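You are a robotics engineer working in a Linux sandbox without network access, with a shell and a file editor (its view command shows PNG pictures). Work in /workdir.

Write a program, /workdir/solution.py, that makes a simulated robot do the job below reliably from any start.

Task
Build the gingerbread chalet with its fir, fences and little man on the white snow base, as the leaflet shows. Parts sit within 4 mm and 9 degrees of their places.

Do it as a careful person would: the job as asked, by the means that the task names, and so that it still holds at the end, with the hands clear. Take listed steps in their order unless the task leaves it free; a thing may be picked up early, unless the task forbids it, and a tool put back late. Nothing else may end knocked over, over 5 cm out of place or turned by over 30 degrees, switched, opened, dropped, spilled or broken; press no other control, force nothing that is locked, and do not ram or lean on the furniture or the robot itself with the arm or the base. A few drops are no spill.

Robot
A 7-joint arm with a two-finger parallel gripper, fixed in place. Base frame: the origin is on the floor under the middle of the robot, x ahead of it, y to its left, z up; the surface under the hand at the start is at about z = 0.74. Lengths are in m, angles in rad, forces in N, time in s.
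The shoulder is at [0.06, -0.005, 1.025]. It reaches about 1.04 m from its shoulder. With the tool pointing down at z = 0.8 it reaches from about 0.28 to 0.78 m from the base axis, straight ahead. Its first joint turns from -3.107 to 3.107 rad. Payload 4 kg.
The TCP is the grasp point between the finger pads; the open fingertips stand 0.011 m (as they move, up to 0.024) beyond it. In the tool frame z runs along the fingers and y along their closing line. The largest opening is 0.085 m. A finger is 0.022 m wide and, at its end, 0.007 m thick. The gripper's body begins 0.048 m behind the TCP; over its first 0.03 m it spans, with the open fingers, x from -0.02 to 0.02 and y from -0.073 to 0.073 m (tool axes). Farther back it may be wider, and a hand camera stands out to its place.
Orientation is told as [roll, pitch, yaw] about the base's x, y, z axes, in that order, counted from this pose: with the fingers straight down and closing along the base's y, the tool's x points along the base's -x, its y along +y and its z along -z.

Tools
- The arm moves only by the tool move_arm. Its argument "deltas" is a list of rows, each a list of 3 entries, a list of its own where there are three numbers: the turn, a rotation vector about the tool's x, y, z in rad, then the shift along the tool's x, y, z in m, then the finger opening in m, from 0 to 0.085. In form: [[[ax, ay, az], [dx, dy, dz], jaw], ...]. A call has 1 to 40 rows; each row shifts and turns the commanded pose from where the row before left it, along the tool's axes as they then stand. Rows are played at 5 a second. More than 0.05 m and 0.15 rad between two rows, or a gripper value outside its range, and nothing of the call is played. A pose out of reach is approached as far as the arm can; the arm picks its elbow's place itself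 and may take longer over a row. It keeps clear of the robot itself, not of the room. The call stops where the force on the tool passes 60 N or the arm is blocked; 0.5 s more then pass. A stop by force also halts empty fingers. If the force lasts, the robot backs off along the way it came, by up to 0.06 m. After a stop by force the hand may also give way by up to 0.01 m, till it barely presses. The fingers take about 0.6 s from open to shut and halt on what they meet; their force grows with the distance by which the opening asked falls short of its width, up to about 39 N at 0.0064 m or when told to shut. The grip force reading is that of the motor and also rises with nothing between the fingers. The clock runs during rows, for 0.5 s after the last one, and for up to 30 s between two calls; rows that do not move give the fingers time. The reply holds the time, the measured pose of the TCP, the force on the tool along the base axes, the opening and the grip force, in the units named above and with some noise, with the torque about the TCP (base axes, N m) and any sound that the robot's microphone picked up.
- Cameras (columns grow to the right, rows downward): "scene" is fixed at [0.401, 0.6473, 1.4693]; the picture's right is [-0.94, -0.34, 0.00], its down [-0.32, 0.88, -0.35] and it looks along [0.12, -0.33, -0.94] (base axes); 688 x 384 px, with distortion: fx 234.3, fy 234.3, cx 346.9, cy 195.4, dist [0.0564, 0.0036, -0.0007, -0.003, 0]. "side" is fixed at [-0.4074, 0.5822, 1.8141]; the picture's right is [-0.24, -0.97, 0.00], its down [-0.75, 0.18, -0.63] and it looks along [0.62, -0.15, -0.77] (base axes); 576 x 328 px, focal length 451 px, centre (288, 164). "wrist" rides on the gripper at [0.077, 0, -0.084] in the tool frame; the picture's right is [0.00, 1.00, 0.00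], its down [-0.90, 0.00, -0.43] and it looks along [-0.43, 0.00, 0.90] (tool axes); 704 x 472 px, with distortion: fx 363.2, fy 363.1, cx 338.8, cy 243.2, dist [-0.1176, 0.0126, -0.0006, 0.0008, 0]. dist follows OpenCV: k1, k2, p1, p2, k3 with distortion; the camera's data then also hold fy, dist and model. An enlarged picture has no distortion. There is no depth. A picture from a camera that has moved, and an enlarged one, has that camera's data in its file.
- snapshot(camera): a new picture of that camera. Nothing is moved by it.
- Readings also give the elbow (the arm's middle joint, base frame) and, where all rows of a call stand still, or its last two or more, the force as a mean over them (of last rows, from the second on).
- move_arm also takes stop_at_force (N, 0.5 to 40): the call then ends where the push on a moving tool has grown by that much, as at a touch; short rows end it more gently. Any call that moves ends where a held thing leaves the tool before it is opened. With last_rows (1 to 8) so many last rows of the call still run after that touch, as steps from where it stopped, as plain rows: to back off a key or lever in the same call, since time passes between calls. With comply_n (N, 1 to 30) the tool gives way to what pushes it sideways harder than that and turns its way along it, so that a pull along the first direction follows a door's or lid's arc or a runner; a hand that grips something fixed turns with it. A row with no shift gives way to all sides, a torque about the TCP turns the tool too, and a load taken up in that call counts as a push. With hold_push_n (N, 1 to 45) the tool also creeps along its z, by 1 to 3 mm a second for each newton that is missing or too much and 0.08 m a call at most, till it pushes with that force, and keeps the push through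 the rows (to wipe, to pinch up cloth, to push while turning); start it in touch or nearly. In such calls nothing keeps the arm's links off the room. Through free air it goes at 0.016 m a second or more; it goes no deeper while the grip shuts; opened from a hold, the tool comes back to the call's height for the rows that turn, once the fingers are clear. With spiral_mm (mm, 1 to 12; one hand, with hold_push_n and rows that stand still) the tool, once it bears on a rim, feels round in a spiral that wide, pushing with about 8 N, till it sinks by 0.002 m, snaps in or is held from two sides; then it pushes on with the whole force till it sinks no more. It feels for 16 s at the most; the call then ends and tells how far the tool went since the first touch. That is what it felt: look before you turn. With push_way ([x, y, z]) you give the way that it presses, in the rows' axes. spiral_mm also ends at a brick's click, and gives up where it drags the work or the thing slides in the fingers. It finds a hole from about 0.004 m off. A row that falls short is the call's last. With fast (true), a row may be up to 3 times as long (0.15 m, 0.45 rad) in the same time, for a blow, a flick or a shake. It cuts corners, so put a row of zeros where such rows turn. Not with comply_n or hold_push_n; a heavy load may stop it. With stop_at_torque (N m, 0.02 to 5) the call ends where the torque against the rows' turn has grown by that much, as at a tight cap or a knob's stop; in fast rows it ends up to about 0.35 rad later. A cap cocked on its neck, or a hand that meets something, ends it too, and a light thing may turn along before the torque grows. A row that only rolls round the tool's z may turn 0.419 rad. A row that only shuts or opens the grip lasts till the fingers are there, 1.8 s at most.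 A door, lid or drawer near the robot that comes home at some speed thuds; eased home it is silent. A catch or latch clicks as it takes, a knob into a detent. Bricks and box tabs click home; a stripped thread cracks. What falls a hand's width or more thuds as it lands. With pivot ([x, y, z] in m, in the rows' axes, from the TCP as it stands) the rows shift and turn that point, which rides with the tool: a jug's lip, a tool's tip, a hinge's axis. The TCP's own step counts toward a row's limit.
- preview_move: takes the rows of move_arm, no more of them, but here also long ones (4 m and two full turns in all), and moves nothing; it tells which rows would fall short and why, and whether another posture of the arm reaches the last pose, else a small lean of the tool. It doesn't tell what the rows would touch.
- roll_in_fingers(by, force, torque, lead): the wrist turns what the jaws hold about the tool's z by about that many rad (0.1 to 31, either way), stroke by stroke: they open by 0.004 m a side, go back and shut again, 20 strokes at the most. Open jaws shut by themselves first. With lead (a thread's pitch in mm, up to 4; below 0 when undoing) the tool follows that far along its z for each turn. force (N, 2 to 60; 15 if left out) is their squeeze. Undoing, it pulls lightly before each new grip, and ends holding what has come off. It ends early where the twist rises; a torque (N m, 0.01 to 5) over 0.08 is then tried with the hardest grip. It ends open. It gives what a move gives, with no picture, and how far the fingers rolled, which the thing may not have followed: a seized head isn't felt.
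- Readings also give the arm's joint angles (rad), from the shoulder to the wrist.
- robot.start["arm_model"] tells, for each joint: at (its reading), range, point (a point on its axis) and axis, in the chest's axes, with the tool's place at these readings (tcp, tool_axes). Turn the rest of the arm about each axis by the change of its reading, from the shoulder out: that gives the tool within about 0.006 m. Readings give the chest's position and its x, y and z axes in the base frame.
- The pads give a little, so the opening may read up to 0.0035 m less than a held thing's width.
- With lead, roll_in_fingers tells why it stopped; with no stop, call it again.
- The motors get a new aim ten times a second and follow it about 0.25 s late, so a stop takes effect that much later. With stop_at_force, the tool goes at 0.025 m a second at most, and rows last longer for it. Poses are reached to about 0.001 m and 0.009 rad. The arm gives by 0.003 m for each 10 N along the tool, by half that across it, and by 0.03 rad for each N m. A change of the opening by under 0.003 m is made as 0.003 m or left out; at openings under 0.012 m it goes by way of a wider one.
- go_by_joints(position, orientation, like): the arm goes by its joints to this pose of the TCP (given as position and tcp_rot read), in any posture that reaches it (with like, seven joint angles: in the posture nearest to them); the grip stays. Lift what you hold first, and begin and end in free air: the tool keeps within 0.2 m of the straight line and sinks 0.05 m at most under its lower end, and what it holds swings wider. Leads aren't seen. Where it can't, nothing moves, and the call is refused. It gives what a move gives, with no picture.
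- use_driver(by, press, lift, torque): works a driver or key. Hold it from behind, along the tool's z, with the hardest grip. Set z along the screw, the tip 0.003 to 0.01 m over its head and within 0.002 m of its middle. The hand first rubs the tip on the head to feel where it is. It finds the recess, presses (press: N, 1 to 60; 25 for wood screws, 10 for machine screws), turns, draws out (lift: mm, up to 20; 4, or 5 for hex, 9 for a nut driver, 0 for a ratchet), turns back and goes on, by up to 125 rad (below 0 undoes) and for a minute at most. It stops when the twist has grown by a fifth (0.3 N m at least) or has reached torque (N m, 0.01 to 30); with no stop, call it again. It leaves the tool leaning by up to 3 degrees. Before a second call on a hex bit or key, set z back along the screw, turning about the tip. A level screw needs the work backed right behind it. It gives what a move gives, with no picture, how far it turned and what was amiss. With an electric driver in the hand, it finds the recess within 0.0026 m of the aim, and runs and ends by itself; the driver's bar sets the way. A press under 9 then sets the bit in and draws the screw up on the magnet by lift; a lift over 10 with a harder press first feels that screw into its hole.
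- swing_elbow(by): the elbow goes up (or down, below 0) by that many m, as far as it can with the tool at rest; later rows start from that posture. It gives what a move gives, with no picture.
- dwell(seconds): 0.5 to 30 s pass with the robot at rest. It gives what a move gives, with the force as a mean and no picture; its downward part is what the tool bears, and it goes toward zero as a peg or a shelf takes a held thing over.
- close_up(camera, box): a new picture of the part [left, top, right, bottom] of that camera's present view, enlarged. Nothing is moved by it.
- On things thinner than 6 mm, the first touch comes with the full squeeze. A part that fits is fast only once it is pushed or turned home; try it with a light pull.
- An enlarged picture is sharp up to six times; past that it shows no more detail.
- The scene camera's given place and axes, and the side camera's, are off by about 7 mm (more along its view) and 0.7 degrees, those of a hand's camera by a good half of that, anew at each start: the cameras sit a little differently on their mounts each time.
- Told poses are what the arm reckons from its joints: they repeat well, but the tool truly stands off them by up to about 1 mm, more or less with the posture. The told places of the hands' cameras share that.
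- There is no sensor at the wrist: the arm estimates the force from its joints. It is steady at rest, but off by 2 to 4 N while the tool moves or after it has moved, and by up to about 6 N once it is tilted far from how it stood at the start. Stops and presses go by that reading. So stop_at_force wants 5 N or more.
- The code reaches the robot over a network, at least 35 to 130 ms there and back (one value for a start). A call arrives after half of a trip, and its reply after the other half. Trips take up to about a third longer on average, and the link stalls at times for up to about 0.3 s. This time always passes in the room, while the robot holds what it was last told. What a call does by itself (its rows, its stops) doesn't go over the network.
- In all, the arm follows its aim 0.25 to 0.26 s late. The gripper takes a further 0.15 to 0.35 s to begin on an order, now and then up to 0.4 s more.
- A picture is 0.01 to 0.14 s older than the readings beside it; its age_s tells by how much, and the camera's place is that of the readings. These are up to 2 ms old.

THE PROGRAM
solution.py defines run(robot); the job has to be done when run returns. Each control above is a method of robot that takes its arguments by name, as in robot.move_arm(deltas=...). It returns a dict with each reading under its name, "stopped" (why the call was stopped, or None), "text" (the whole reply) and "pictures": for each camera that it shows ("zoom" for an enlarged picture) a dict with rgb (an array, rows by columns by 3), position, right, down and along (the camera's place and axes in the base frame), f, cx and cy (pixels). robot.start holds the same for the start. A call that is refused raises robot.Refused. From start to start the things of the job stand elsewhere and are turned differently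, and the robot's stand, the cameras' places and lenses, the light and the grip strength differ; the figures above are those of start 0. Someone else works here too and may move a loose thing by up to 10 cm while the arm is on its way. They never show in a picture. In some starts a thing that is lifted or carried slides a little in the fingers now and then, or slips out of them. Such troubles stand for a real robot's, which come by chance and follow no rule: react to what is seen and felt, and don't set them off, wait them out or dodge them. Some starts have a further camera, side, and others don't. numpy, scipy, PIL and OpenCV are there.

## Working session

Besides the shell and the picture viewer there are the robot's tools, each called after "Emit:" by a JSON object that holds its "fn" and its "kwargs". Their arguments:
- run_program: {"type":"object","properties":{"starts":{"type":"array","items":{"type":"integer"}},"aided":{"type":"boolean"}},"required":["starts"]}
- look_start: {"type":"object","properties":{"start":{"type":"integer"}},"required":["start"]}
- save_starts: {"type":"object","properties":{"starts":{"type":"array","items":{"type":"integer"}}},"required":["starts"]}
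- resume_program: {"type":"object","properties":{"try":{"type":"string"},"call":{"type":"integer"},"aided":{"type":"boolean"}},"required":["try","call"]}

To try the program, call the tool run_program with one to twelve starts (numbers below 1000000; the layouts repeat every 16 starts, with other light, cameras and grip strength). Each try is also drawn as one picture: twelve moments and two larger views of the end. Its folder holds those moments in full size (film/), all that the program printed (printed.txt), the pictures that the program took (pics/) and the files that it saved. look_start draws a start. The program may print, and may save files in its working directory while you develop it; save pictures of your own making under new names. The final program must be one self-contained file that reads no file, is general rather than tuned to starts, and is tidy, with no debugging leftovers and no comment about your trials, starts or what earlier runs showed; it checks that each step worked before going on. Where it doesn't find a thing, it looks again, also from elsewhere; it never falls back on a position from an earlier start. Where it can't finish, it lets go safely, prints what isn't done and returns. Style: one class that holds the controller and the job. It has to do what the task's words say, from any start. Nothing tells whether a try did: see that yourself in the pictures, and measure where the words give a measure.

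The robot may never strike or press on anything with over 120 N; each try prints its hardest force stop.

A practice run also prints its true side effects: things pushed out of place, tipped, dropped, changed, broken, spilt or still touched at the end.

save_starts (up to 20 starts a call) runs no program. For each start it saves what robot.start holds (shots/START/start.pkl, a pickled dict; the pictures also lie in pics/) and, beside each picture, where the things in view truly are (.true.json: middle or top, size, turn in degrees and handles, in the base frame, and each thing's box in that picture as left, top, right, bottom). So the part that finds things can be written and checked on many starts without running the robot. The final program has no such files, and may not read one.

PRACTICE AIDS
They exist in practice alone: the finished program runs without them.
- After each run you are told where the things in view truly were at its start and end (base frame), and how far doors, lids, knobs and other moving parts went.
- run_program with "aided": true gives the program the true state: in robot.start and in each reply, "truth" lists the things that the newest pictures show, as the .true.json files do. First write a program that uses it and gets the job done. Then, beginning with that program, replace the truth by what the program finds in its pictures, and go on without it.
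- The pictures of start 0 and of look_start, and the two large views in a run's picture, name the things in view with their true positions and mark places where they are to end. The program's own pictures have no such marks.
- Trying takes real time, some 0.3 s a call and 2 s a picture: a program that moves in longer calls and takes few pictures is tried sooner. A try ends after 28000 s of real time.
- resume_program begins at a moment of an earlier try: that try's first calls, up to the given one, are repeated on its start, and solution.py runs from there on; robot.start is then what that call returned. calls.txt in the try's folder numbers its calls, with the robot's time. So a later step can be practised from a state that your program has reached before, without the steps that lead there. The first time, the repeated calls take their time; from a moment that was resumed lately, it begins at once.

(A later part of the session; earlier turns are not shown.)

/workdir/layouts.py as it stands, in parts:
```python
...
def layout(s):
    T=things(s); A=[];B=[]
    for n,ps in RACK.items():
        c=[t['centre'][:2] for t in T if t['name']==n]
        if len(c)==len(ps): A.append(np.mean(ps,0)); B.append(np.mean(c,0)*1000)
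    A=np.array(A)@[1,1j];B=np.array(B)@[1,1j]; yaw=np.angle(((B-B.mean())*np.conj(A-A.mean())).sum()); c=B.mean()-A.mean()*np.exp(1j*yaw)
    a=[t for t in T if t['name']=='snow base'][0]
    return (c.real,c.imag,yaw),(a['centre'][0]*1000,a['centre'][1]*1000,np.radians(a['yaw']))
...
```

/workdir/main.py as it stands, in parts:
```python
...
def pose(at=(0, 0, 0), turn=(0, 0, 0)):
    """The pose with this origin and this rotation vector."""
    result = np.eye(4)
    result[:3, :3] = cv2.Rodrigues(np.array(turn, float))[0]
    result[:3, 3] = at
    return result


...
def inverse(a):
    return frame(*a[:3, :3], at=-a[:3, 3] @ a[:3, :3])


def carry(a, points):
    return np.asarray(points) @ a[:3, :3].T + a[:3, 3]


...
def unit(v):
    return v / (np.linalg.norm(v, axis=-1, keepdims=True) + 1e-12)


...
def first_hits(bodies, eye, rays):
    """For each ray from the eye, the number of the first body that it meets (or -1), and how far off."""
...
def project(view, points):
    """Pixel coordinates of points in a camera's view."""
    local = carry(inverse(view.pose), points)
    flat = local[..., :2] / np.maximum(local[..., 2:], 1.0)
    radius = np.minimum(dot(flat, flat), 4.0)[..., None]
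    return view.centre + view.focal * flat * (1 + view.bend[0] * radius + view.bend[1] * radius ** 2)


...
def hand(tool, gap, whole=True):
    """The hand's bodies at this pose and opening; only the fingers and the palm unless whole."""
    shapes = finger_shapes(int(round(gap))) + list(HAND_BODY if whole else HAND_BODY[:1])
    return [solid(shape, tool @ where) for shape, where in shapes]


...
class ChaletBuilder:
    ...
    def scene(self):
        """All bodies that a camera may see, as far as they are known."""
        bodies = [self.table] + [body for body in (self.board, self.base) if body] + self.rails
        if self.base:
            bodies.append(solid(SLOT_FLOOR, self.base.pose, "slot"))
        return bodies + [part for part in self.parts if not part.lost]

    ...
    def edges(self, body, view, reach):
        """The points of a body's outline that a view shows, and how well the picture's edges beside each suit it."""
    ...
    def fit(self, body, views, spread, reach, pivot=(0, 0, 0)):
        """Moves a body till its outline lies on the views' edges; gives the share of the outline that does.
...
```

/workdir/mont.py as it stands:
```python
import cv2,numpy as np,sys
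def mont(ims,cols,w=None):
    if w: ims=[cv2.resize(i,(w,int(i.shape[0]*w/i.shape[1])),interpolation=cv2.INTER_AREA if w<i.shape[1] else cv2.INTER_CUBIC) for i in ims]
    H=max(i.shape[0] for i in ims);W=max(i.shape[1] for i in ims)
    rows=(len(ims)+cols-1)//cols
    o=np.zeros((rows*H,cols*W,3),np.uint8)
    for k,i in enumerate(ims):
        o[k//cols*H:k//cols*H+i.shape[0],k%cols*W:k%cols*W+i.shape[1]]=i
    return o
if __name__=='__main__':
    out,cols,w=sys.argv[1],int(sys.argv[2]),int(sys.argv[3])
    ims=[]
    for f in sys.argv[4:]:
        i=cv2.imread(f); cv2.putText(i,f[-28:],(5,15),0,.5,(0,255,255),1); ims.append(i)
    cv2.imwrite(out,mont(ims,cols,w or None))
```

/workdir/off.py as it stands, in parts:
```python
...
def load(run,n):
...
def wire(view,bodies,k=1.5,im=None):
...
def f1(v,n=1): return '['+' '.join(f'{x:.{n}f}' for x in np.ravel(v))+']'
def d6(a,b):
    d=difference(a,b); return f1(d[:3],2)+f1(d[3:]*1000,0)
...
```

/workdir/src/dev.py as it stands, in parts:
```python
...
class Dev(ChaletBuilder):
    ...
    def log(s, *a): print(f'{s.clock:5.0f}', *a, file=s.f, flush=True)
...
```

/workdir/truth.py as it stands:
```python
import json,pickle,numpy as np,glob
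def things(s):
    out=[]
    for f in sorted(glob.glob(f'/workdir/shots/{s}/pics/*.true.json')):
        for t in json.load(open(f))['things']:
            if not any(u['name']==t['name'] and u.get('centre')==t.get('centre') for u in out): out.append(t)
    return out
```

View /workdir/v/g1.png

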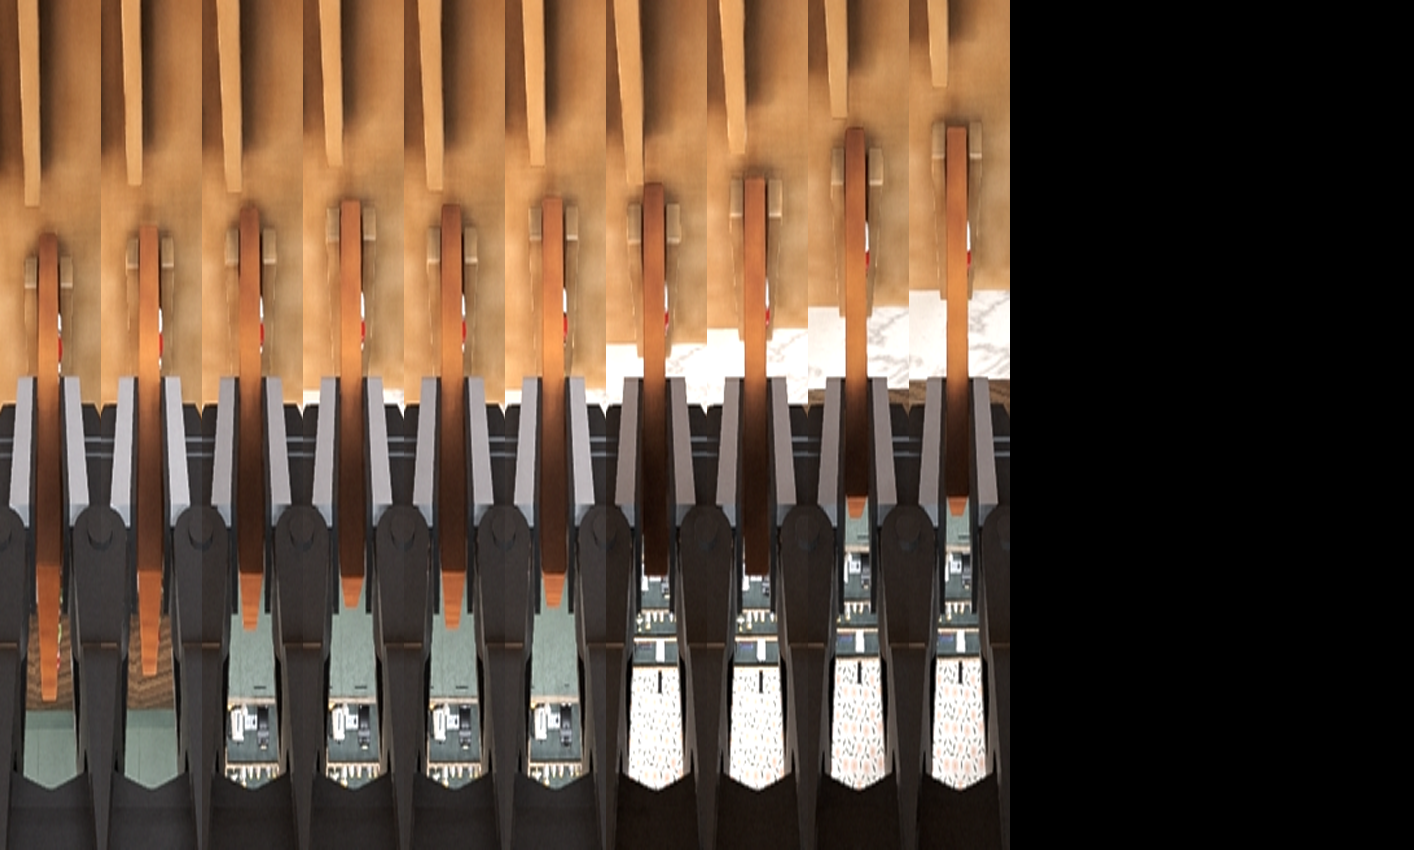

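```bash
cd /workdir && cat tplan.py; grep -il "broke\|spoil\|crush" runs/*/printed.txt runs/*/*.txt | sort -u | head; grep -ih "broke\|spoil\|crush" runs/*/*.txt | cut -c1-300 | head -5
```

```text
from main import *
import pickle,sys,time
from layouts import layout
def setup(s):
    st=pickle.load(open(f'shots/{s}/start.pkl','rb')); c=ChaletBuilder(Record(start=st)); b,a=layout(s)
    c.board=solid(BOARD,pose((b[0],b[1],752),(0,0,b[2])),'board'); c.base=solid(BASE,pose((a[0],a[1],778),(0,0,a[2])),'snow'); c.lay_out(); return c
def desc(kind,p):
    g=p.grip; c=np.argmax(abs(g[:3,1]))
    if c==1: return f"rW{np.degrees(np.arctan2(g[0,2],-g[2,2])):.0f}{'u' if g[2,0]>0 else 'l'}"
    return f"{kind[:2]}{'E' if c==0 else ''}{'LCR'[int(np.sign(round(g[0,3]/60)))+1] if kind=='roof' else ''}{np.degrees(np.arccos(-g[1,2]))*(1 if g[1,0]<=1e-6 else -1):.0f}"
if __name__=='__main__':
  for s in map(int,sys.argv[1:]):
    c=setup(s); out=[]; t=time.time()
    for kind,_,_,places in STEPS:
        parts=[p for p in c.parts if p.kind==kind]
        for part,place in zip(parts,c.best_order(parts,places)):
            o=''
            for _ in range(3):
                p=c.plan(part,place)
                if not p: o+=kind.upper()+'!!'; break
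                o+=desc(kind,p); part.pose=p.goal.pose
                if p.goal.place is not None: break
                o+=str(np.round(carry(inverse(c.board.pose),part.pose[:3,3])).astype(int))+'>'
            out.append(o); part.pose=c.base.pose@place; part.place=place
    print(s,' '.join(out),round(time.time()-t))
```

```bash
cd /workdir && (python3 tplan.py 0 1 2 3 4 5 6 7 > /tmp/a.txt & python3 tplan.py 8 9 10 11 12 13 14 15 > /tmp/b.txt; wait); cat /tmp/a.txt /tmp/b.txt; python3 -c "
from layouts import layout
import numpy as np
for s in range(16):
    b,a=layout(s); br=np.arctan2(a[1],a[0]); print(s,'r %.0f'%np.hypot(a[0],a[1]),'bear %.0f'%np.degrees(br),'board %.0f'%((np.degrees(b[2]-br)+90+180)%360-180),'base %.0f'%((np.degrees(a[2]-br)+90+180)%360-180),end=' | ')"
```

```text
0 ga0 ga0 wa0 wa0 doE-20 roC0 roR35 caE0 lo0 up0 feE0 feE0 ma0 11
1 ga0 ga0 wa0 wa0 doE20 roC0 roR35 caE0 lo0 up30 feE0 feE10 ma0 10
2 ga0 ga0 wa0 wa0 doE20 roC20[-161  -15   58]>rW50u roR35 caE0 lo0 up0 feE0 feE0 ma0 19
3 ga0 ga10 wa0 wa0 doE20 roC40[-161  -70   58]>rW-40u roR35 caE0 lo0 up20 feE0 feE0 ma0 14
4 ga0 ga0 wa0 wa0 doE20 roC40[-161  -15   58]>rW-40u roR35 caE0 lo0 up0 feE0 feE0 ma0 15
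5 ga0 ga0 wa0 wa0 doE20 roC10 roR35 caE0 lo0 up0 feE0 feE0 ma0 9
6 ga0 ga0 wa0 wa0 doE20 roC0 roR35 caE0 lo0 up0 feE0 feE0 ma0 10
7 ga0 ga0 wa0 wa0 doE20 roC0 roR35 caE0 lo0 up0 feE0 feE0 ma0 10
8 ga0 ga0 wa0 wa0 doE-20 roC0 roR35 caE0 lo0 up0 feE0 feE0 ma0 11
9 ga0 ga0 wa0 wa0 doE20 roC0 roR35 caE0 lo0 up30 feE0 feE10 ma0 10
10 ga0 ga0 wa0 wa0 doE20 roC50[-161  -70   58]>rW-40u roR35 caE0 lo0 up0 feE0 feE0 ma0 13
11 ga0 ga0 wa0 wa0 doE20 roC0 roR35 caE0 lo0 up0 feE0 feE0 ma0 10
12 ga0 ga0 wa0 wa0 doE20 roC0 roC10[-359   80   58]>roL65 caE0 lo0 up0 feE0 feE0 ma0 14
13 ga0 ga0 wa0 wa0 doE20 roC30[-359   20   58]>rW40u roR35 caE0 lo0 up0 feE0 feE0 ma0 14
14 ga0 ga0 wa0 wa0 doE20 roC0 roR35 caE0 lo0 up0 feE0 feE0 ma0 11
15 ga0 ga20 wa0 wa0 doE20 roC10[-200  -70    0]>roC10 roR35 caE0 lo0 up0 feE0 feE0 ma0 16
0 r 559 bear 38 board 7 base 7 | 1 r 670 bear 30 board 16 base 16 | 2 r 493 bear -11 board 11 base -88 | 3 r 651 bear 34 board 10 base -73 | 4 r 559 bear 37 board 8 base 90 | 5 r 504 bear 6 board -6 base 76 | 6 r 606 bear 48 board -3 base -3 | 7 r 544 bear -23 board 26 base 26 | 8 r 559 bear 38 board 7 base 7 | 9 r 692 bear 31 board 14 base 16 | 10 r 621 bear 48 board -3 base 103 | 11 r 562 bear 33 board 13 base 13 | 12 r 599 bear 27 board 17 base 106 | 13 r 595 bear 33 board 12 base -91 | 14 r 515 bear -16 board 17 base 17 | 15 r 655 bear 48 board -3 base -3 | 
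```

```bash
cd /workdir && cat > t6.py <<'E'
from off import *
ims=[]
c,b,vs,d=load('019_start0',2); grip=b.grip
for n in (2,3,4,6,8):
    c,b,vs,d=load('019_start0',n); v=vs[0]; b=c.held; b.pose=v.tool@inverse(grip)
    im=wire(v,[b],1.8); u=int(project(v,carry(b.pose,(0,50,0)))[0]*1.8); ims.append(im[:,u-90:u+90])
im=cv2.resize(cv2.imread('runs/019_start0/F004.jpg'),None,fx=1.8,fy=1.8); ims.append(im[:,540:720])
cv2.imwrite('v/g1.png',mont(ims,7))
E
python3 t6.py
```

```text
(no output)
```

View /workdir/v/g1.png

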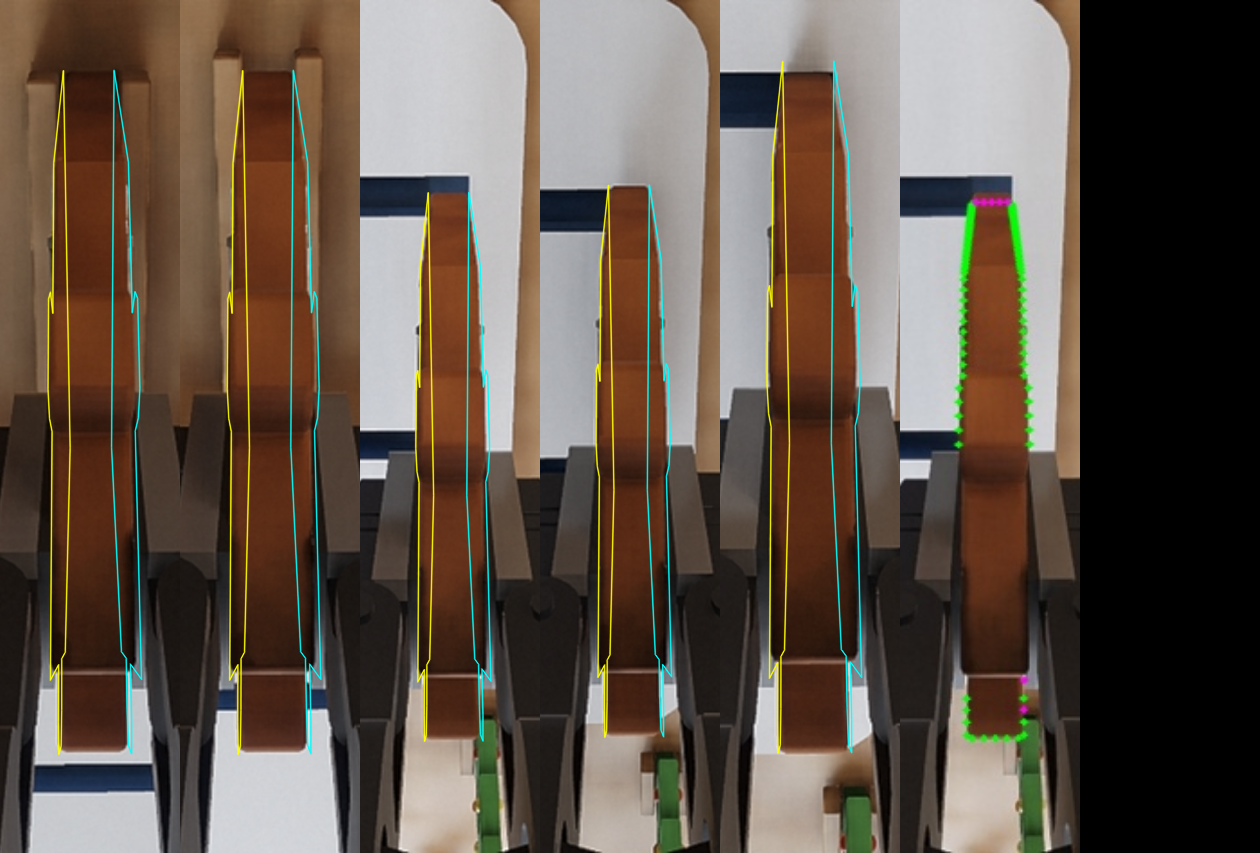

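```bash
cd /workdir && cat > t6.py <<'E'
from off import *
c,b,vs,d=load('019_start0',4); v=vs[0]; p=b.pose
for span in (5,2):
    e=c.edges(b,v,span); o=e.outward@b.pose[:3,:3]; loc=carry(inverse(b.pose),e.points)
    off=np.linspace(-1,1,121)*e.span[0]
    for k in np.flatnonzero(abs(o[:,2])<.5): print(span,f1(loc[k]),f1(o[k],2),'peak %.2f at %.2f'%(e.strength[k].max(),off[e.strength[k].argmax()]))
for k in range(5):
    b.pose=p; s=c.fit(b,vs,d['spread'],d['reach'],d['pivot']); print(d6(p,b.pose),s)
E
python3 t6.py
```

```text
5 [29.0 93.6 -4.0] [0.59 0.81 -0.00] peak 0.38 at -0.10
5 [29.0 93.6 -2.0] [0.59 0.81 0.00] peak 1.16 at 0.00
5 [29.0 93.6 0.0] [0.59 0.81 -0.00] peak 1.15 at -0.10
5 [29.0 93.6 2.0] [0.59 0.81 0.00] peak 1.14 at -0.10
5 [29.0 93.6 4.0] [0.59 0.81 -0.00] peak 1.01 at -0.21
5 [-0.0 106.9 -4.0] [0.64 0.77 -0.00] peak 0.91 at 4.27
5 [-44.8 0.0 -4.0] [-0.98 -0.20 0.00] peak 0.45 at 0.00
5 [-44.8 0.0 -2.0] [-0.98 -0.20 -0.00] peak 0.57 at 0.10
5 [-44.8 0.0 0.0] [-0.98 -0.20 0.00] peak 0.58 at 0.10
5 [-44.8 0.0 2.0] [-0.98 -0.20 0.00] peak 0.58 at 0.10
5 [-44.8 0.0 4.0] [-0.98 -0.20 0.00] peak 0.44 at 0.00
2 [29.0 93.6 -4.0] [0.59 0.81 -0.00] peak 0.38 at -0.16
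2 [29.0 93.6 -2.0] [0.59 0.81 0.00] peak 1.16 at -0.05
2 [29.0 93.6 0.0] [0.59 0.81 -0.00] peak 1.15 at -0.05
2 [29.0 93.6 2.0] [0.59 0.81 0.00] peak 1.14 at -0.05
2 [29.0 93.6 4.0] [0.59 0.81 -0.00] peak 1.01 at -0.22
2 [-0.0 106.9 -4.0] [0.64 0.77 -0.00] peak 0.75 at -1.52
2 [-44.8 0.0 -4.0] [-0.98 -0.20 0.00] peak 0.45 at 0.00
2 [-44.8 0.0 -2.0] [-0.98 -0.20 -0.00] peak 0.57 at 0.11
2 [-44.8 0.0 0.0] [-0.98 -0.20 0.00] peak 0.58 at 0.16
2 [-44.8 0.0 2.0] [-0.98 -0.20 0.00] peak 0.58 at 0.16
2 [-44.8 0.0 4.0] [-0.98 -0.20 0.00] peak 0.44 at 0.00
[2.52 -1.13 -0.15][2 -0 20] 0.7289654539576863
[2.52 -1.13 -0.15][2 -0 20] 0.7289654568437497
[2.52 -1.13 -0.15][2 -0 20] 0.7289654537241266
[2.52 -1.13 -0.15][2 -0 20] 0.728965860958908
[2.52 -1.13 -0.15][2 -0 20] 0.7289654665921094
```

```bash
cd /workdir && ls runs/008_start2 | tr '\n' ' ' | cut -c1-400; ls shots | tr '\n' ' '; cat > tcol.py <<'E'
from off import *
import glob,collections
def stats(run,ns):
    acc=collections.defaultdict(list)
    for n in ns:
        try: c,b,vs,d=load(run,n)
        except Exception as e: print(n,e); continue
        if not c.board: continue
        for v in vs:
            px=np.stack(np.meshgrid(np.arange(4,700,6),np.arange(4,470,6)),-1).reshape(-1,2)
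            rays=unit(np.c_[(px-v.centre)/v.focal,np.ones(len(px))])@v.pose[:3,:3].T
            bodies=c.scene()+hand(v.tool,v.gap,False)
            w,_=first_hits(bodies,v.pose[:3,3],rays); W=w.reshape(78,116).astype('f4')
            ok=(cv2.erode(W,np.ones((3,3)))==cv2.dilate(W,np.ones((3,3)))).ravel()
            L=np.log(v.light[px[:,1],px[:,0]])
            for k,body in enumerate(bodies):
                m=(w==k)&ok
                if m.any(): acc[body.colour or 'hand'].append(L[m])
    white=np.median(np.vstack(acc['snow']),0); print(run,'white',f1(np.exp(white),0))
    for k,a in acc.items():
        a=np.vstack(a)-white; f=np.c_[a[:,0]-a[:,1],a[:,1]-a[:,2],a[:,0]]
        print(f'  {k:9s}{len(a):6d} u',f1(np.percentile(f[:,0],(5,25,50,75,95)),2),'v',f1(np.percentile(f[:,1],(5,25,50,75,95)),2),'R',f1(np.percentile(f[:,2],(5,50,95)),1))
if __name__=='__main__':
    stats('019_start0',[1,10,19,109,121,159,167,176,187,227,231,175,120,129])
E
python3 tcol.py
```

```text
b0.pkl b0.png b1.pkl b1.png b2.pkl b2.png b3.pkl b3.png b4.pkl b4.png b5.pkl b5.png b6.pkl b6.png b7.pkl b7.png b8.pkl b8.png b9.pkl b9.png calls.txt f10_0.pkl f10_0.png f10_1.pkl f10_1.png f50_0.pkl f50_0.png f50_1.pkl f50_1.png f85_0.pkl f85_0.png f85_1.pkl f85_1.png film film.png pics printed.txt solution.py 
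0 1 10 11 12 13 14 15 2 3 4 5 6 7 8 9 019_start0 white [195 197 201]
  marble     8910 u [-0.02 0.01 0.02 0.03 0.16] v [0.01 0.02 0.03 0.04 0.17] R [-1.4 -0.1 0.1]
  board     53376 u [0.14 0.16 0.18 0.22 0.31] v [0.22 0.26 0.29 0.32 0.40] R [-0.4 -0.1 0.1]
  snow      15374 u [-0.01 -0.00 0.00 0.01 0.08] v [-0.01 -0.00 0.00 0.01 0.07] R [-0.4 -0.0 0.1]
  rail       3583 u [0.17 0.20 0.25 0.31 0.41] v [0.26 0.30 0.34 0.40 0.49] R [-0.7 -0.2 -0.0]
  ginger     8659 u [0.12 0.38 0.54 0.61 0.68] v [0.11 0.42 0.49 0.56 0.61] R [-0.9 -0.4 0.0]
  hand      10770 u [-0.00 0.01 0.04 0.14 0.30] v [-0.01 -0.00 0.03 0.14 0.36] R [-1.6 -0.7 0.0]
  chocolate  1475 u [0.01 0.15 0.27 0.37 0.42] v [-0.01 0.06 0.14 0.21 0.39] R [-1.5 -0.7 0.0]
  candy       413 u [0.01 0.03 0.39 1.24 1.46] v [-0.15 -0.06 0.03 0.04 0.07] R [-0.2 -0.1 0.0]
  green      1831 u [-0.56 -0.47 -0.38 -0.35 -0.25] v [0.36 0.40 0.48 0.64 0.67] R [-1.2 -0.5 -0.3]
  man         497 u [0.14 0.18 0.21 0.36 0.47] v [0.40 0.44 0.48 0.59 0.77] R [-0.4 -0.0 0.1]
  cream      1477 u [0.01 0.10 0.13 0.15 0.19] v [0.06 0.24 0.28 0.31 0.35] R [-0.5 -0.1 0.1]
  slot         90 u [-0.41 -0.35 -0.30 -0.26 -0.23] v [-0.40 -0.33 -0.28 -0.25 -0.22] R [-2.4 -1.6 -1.2]
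```

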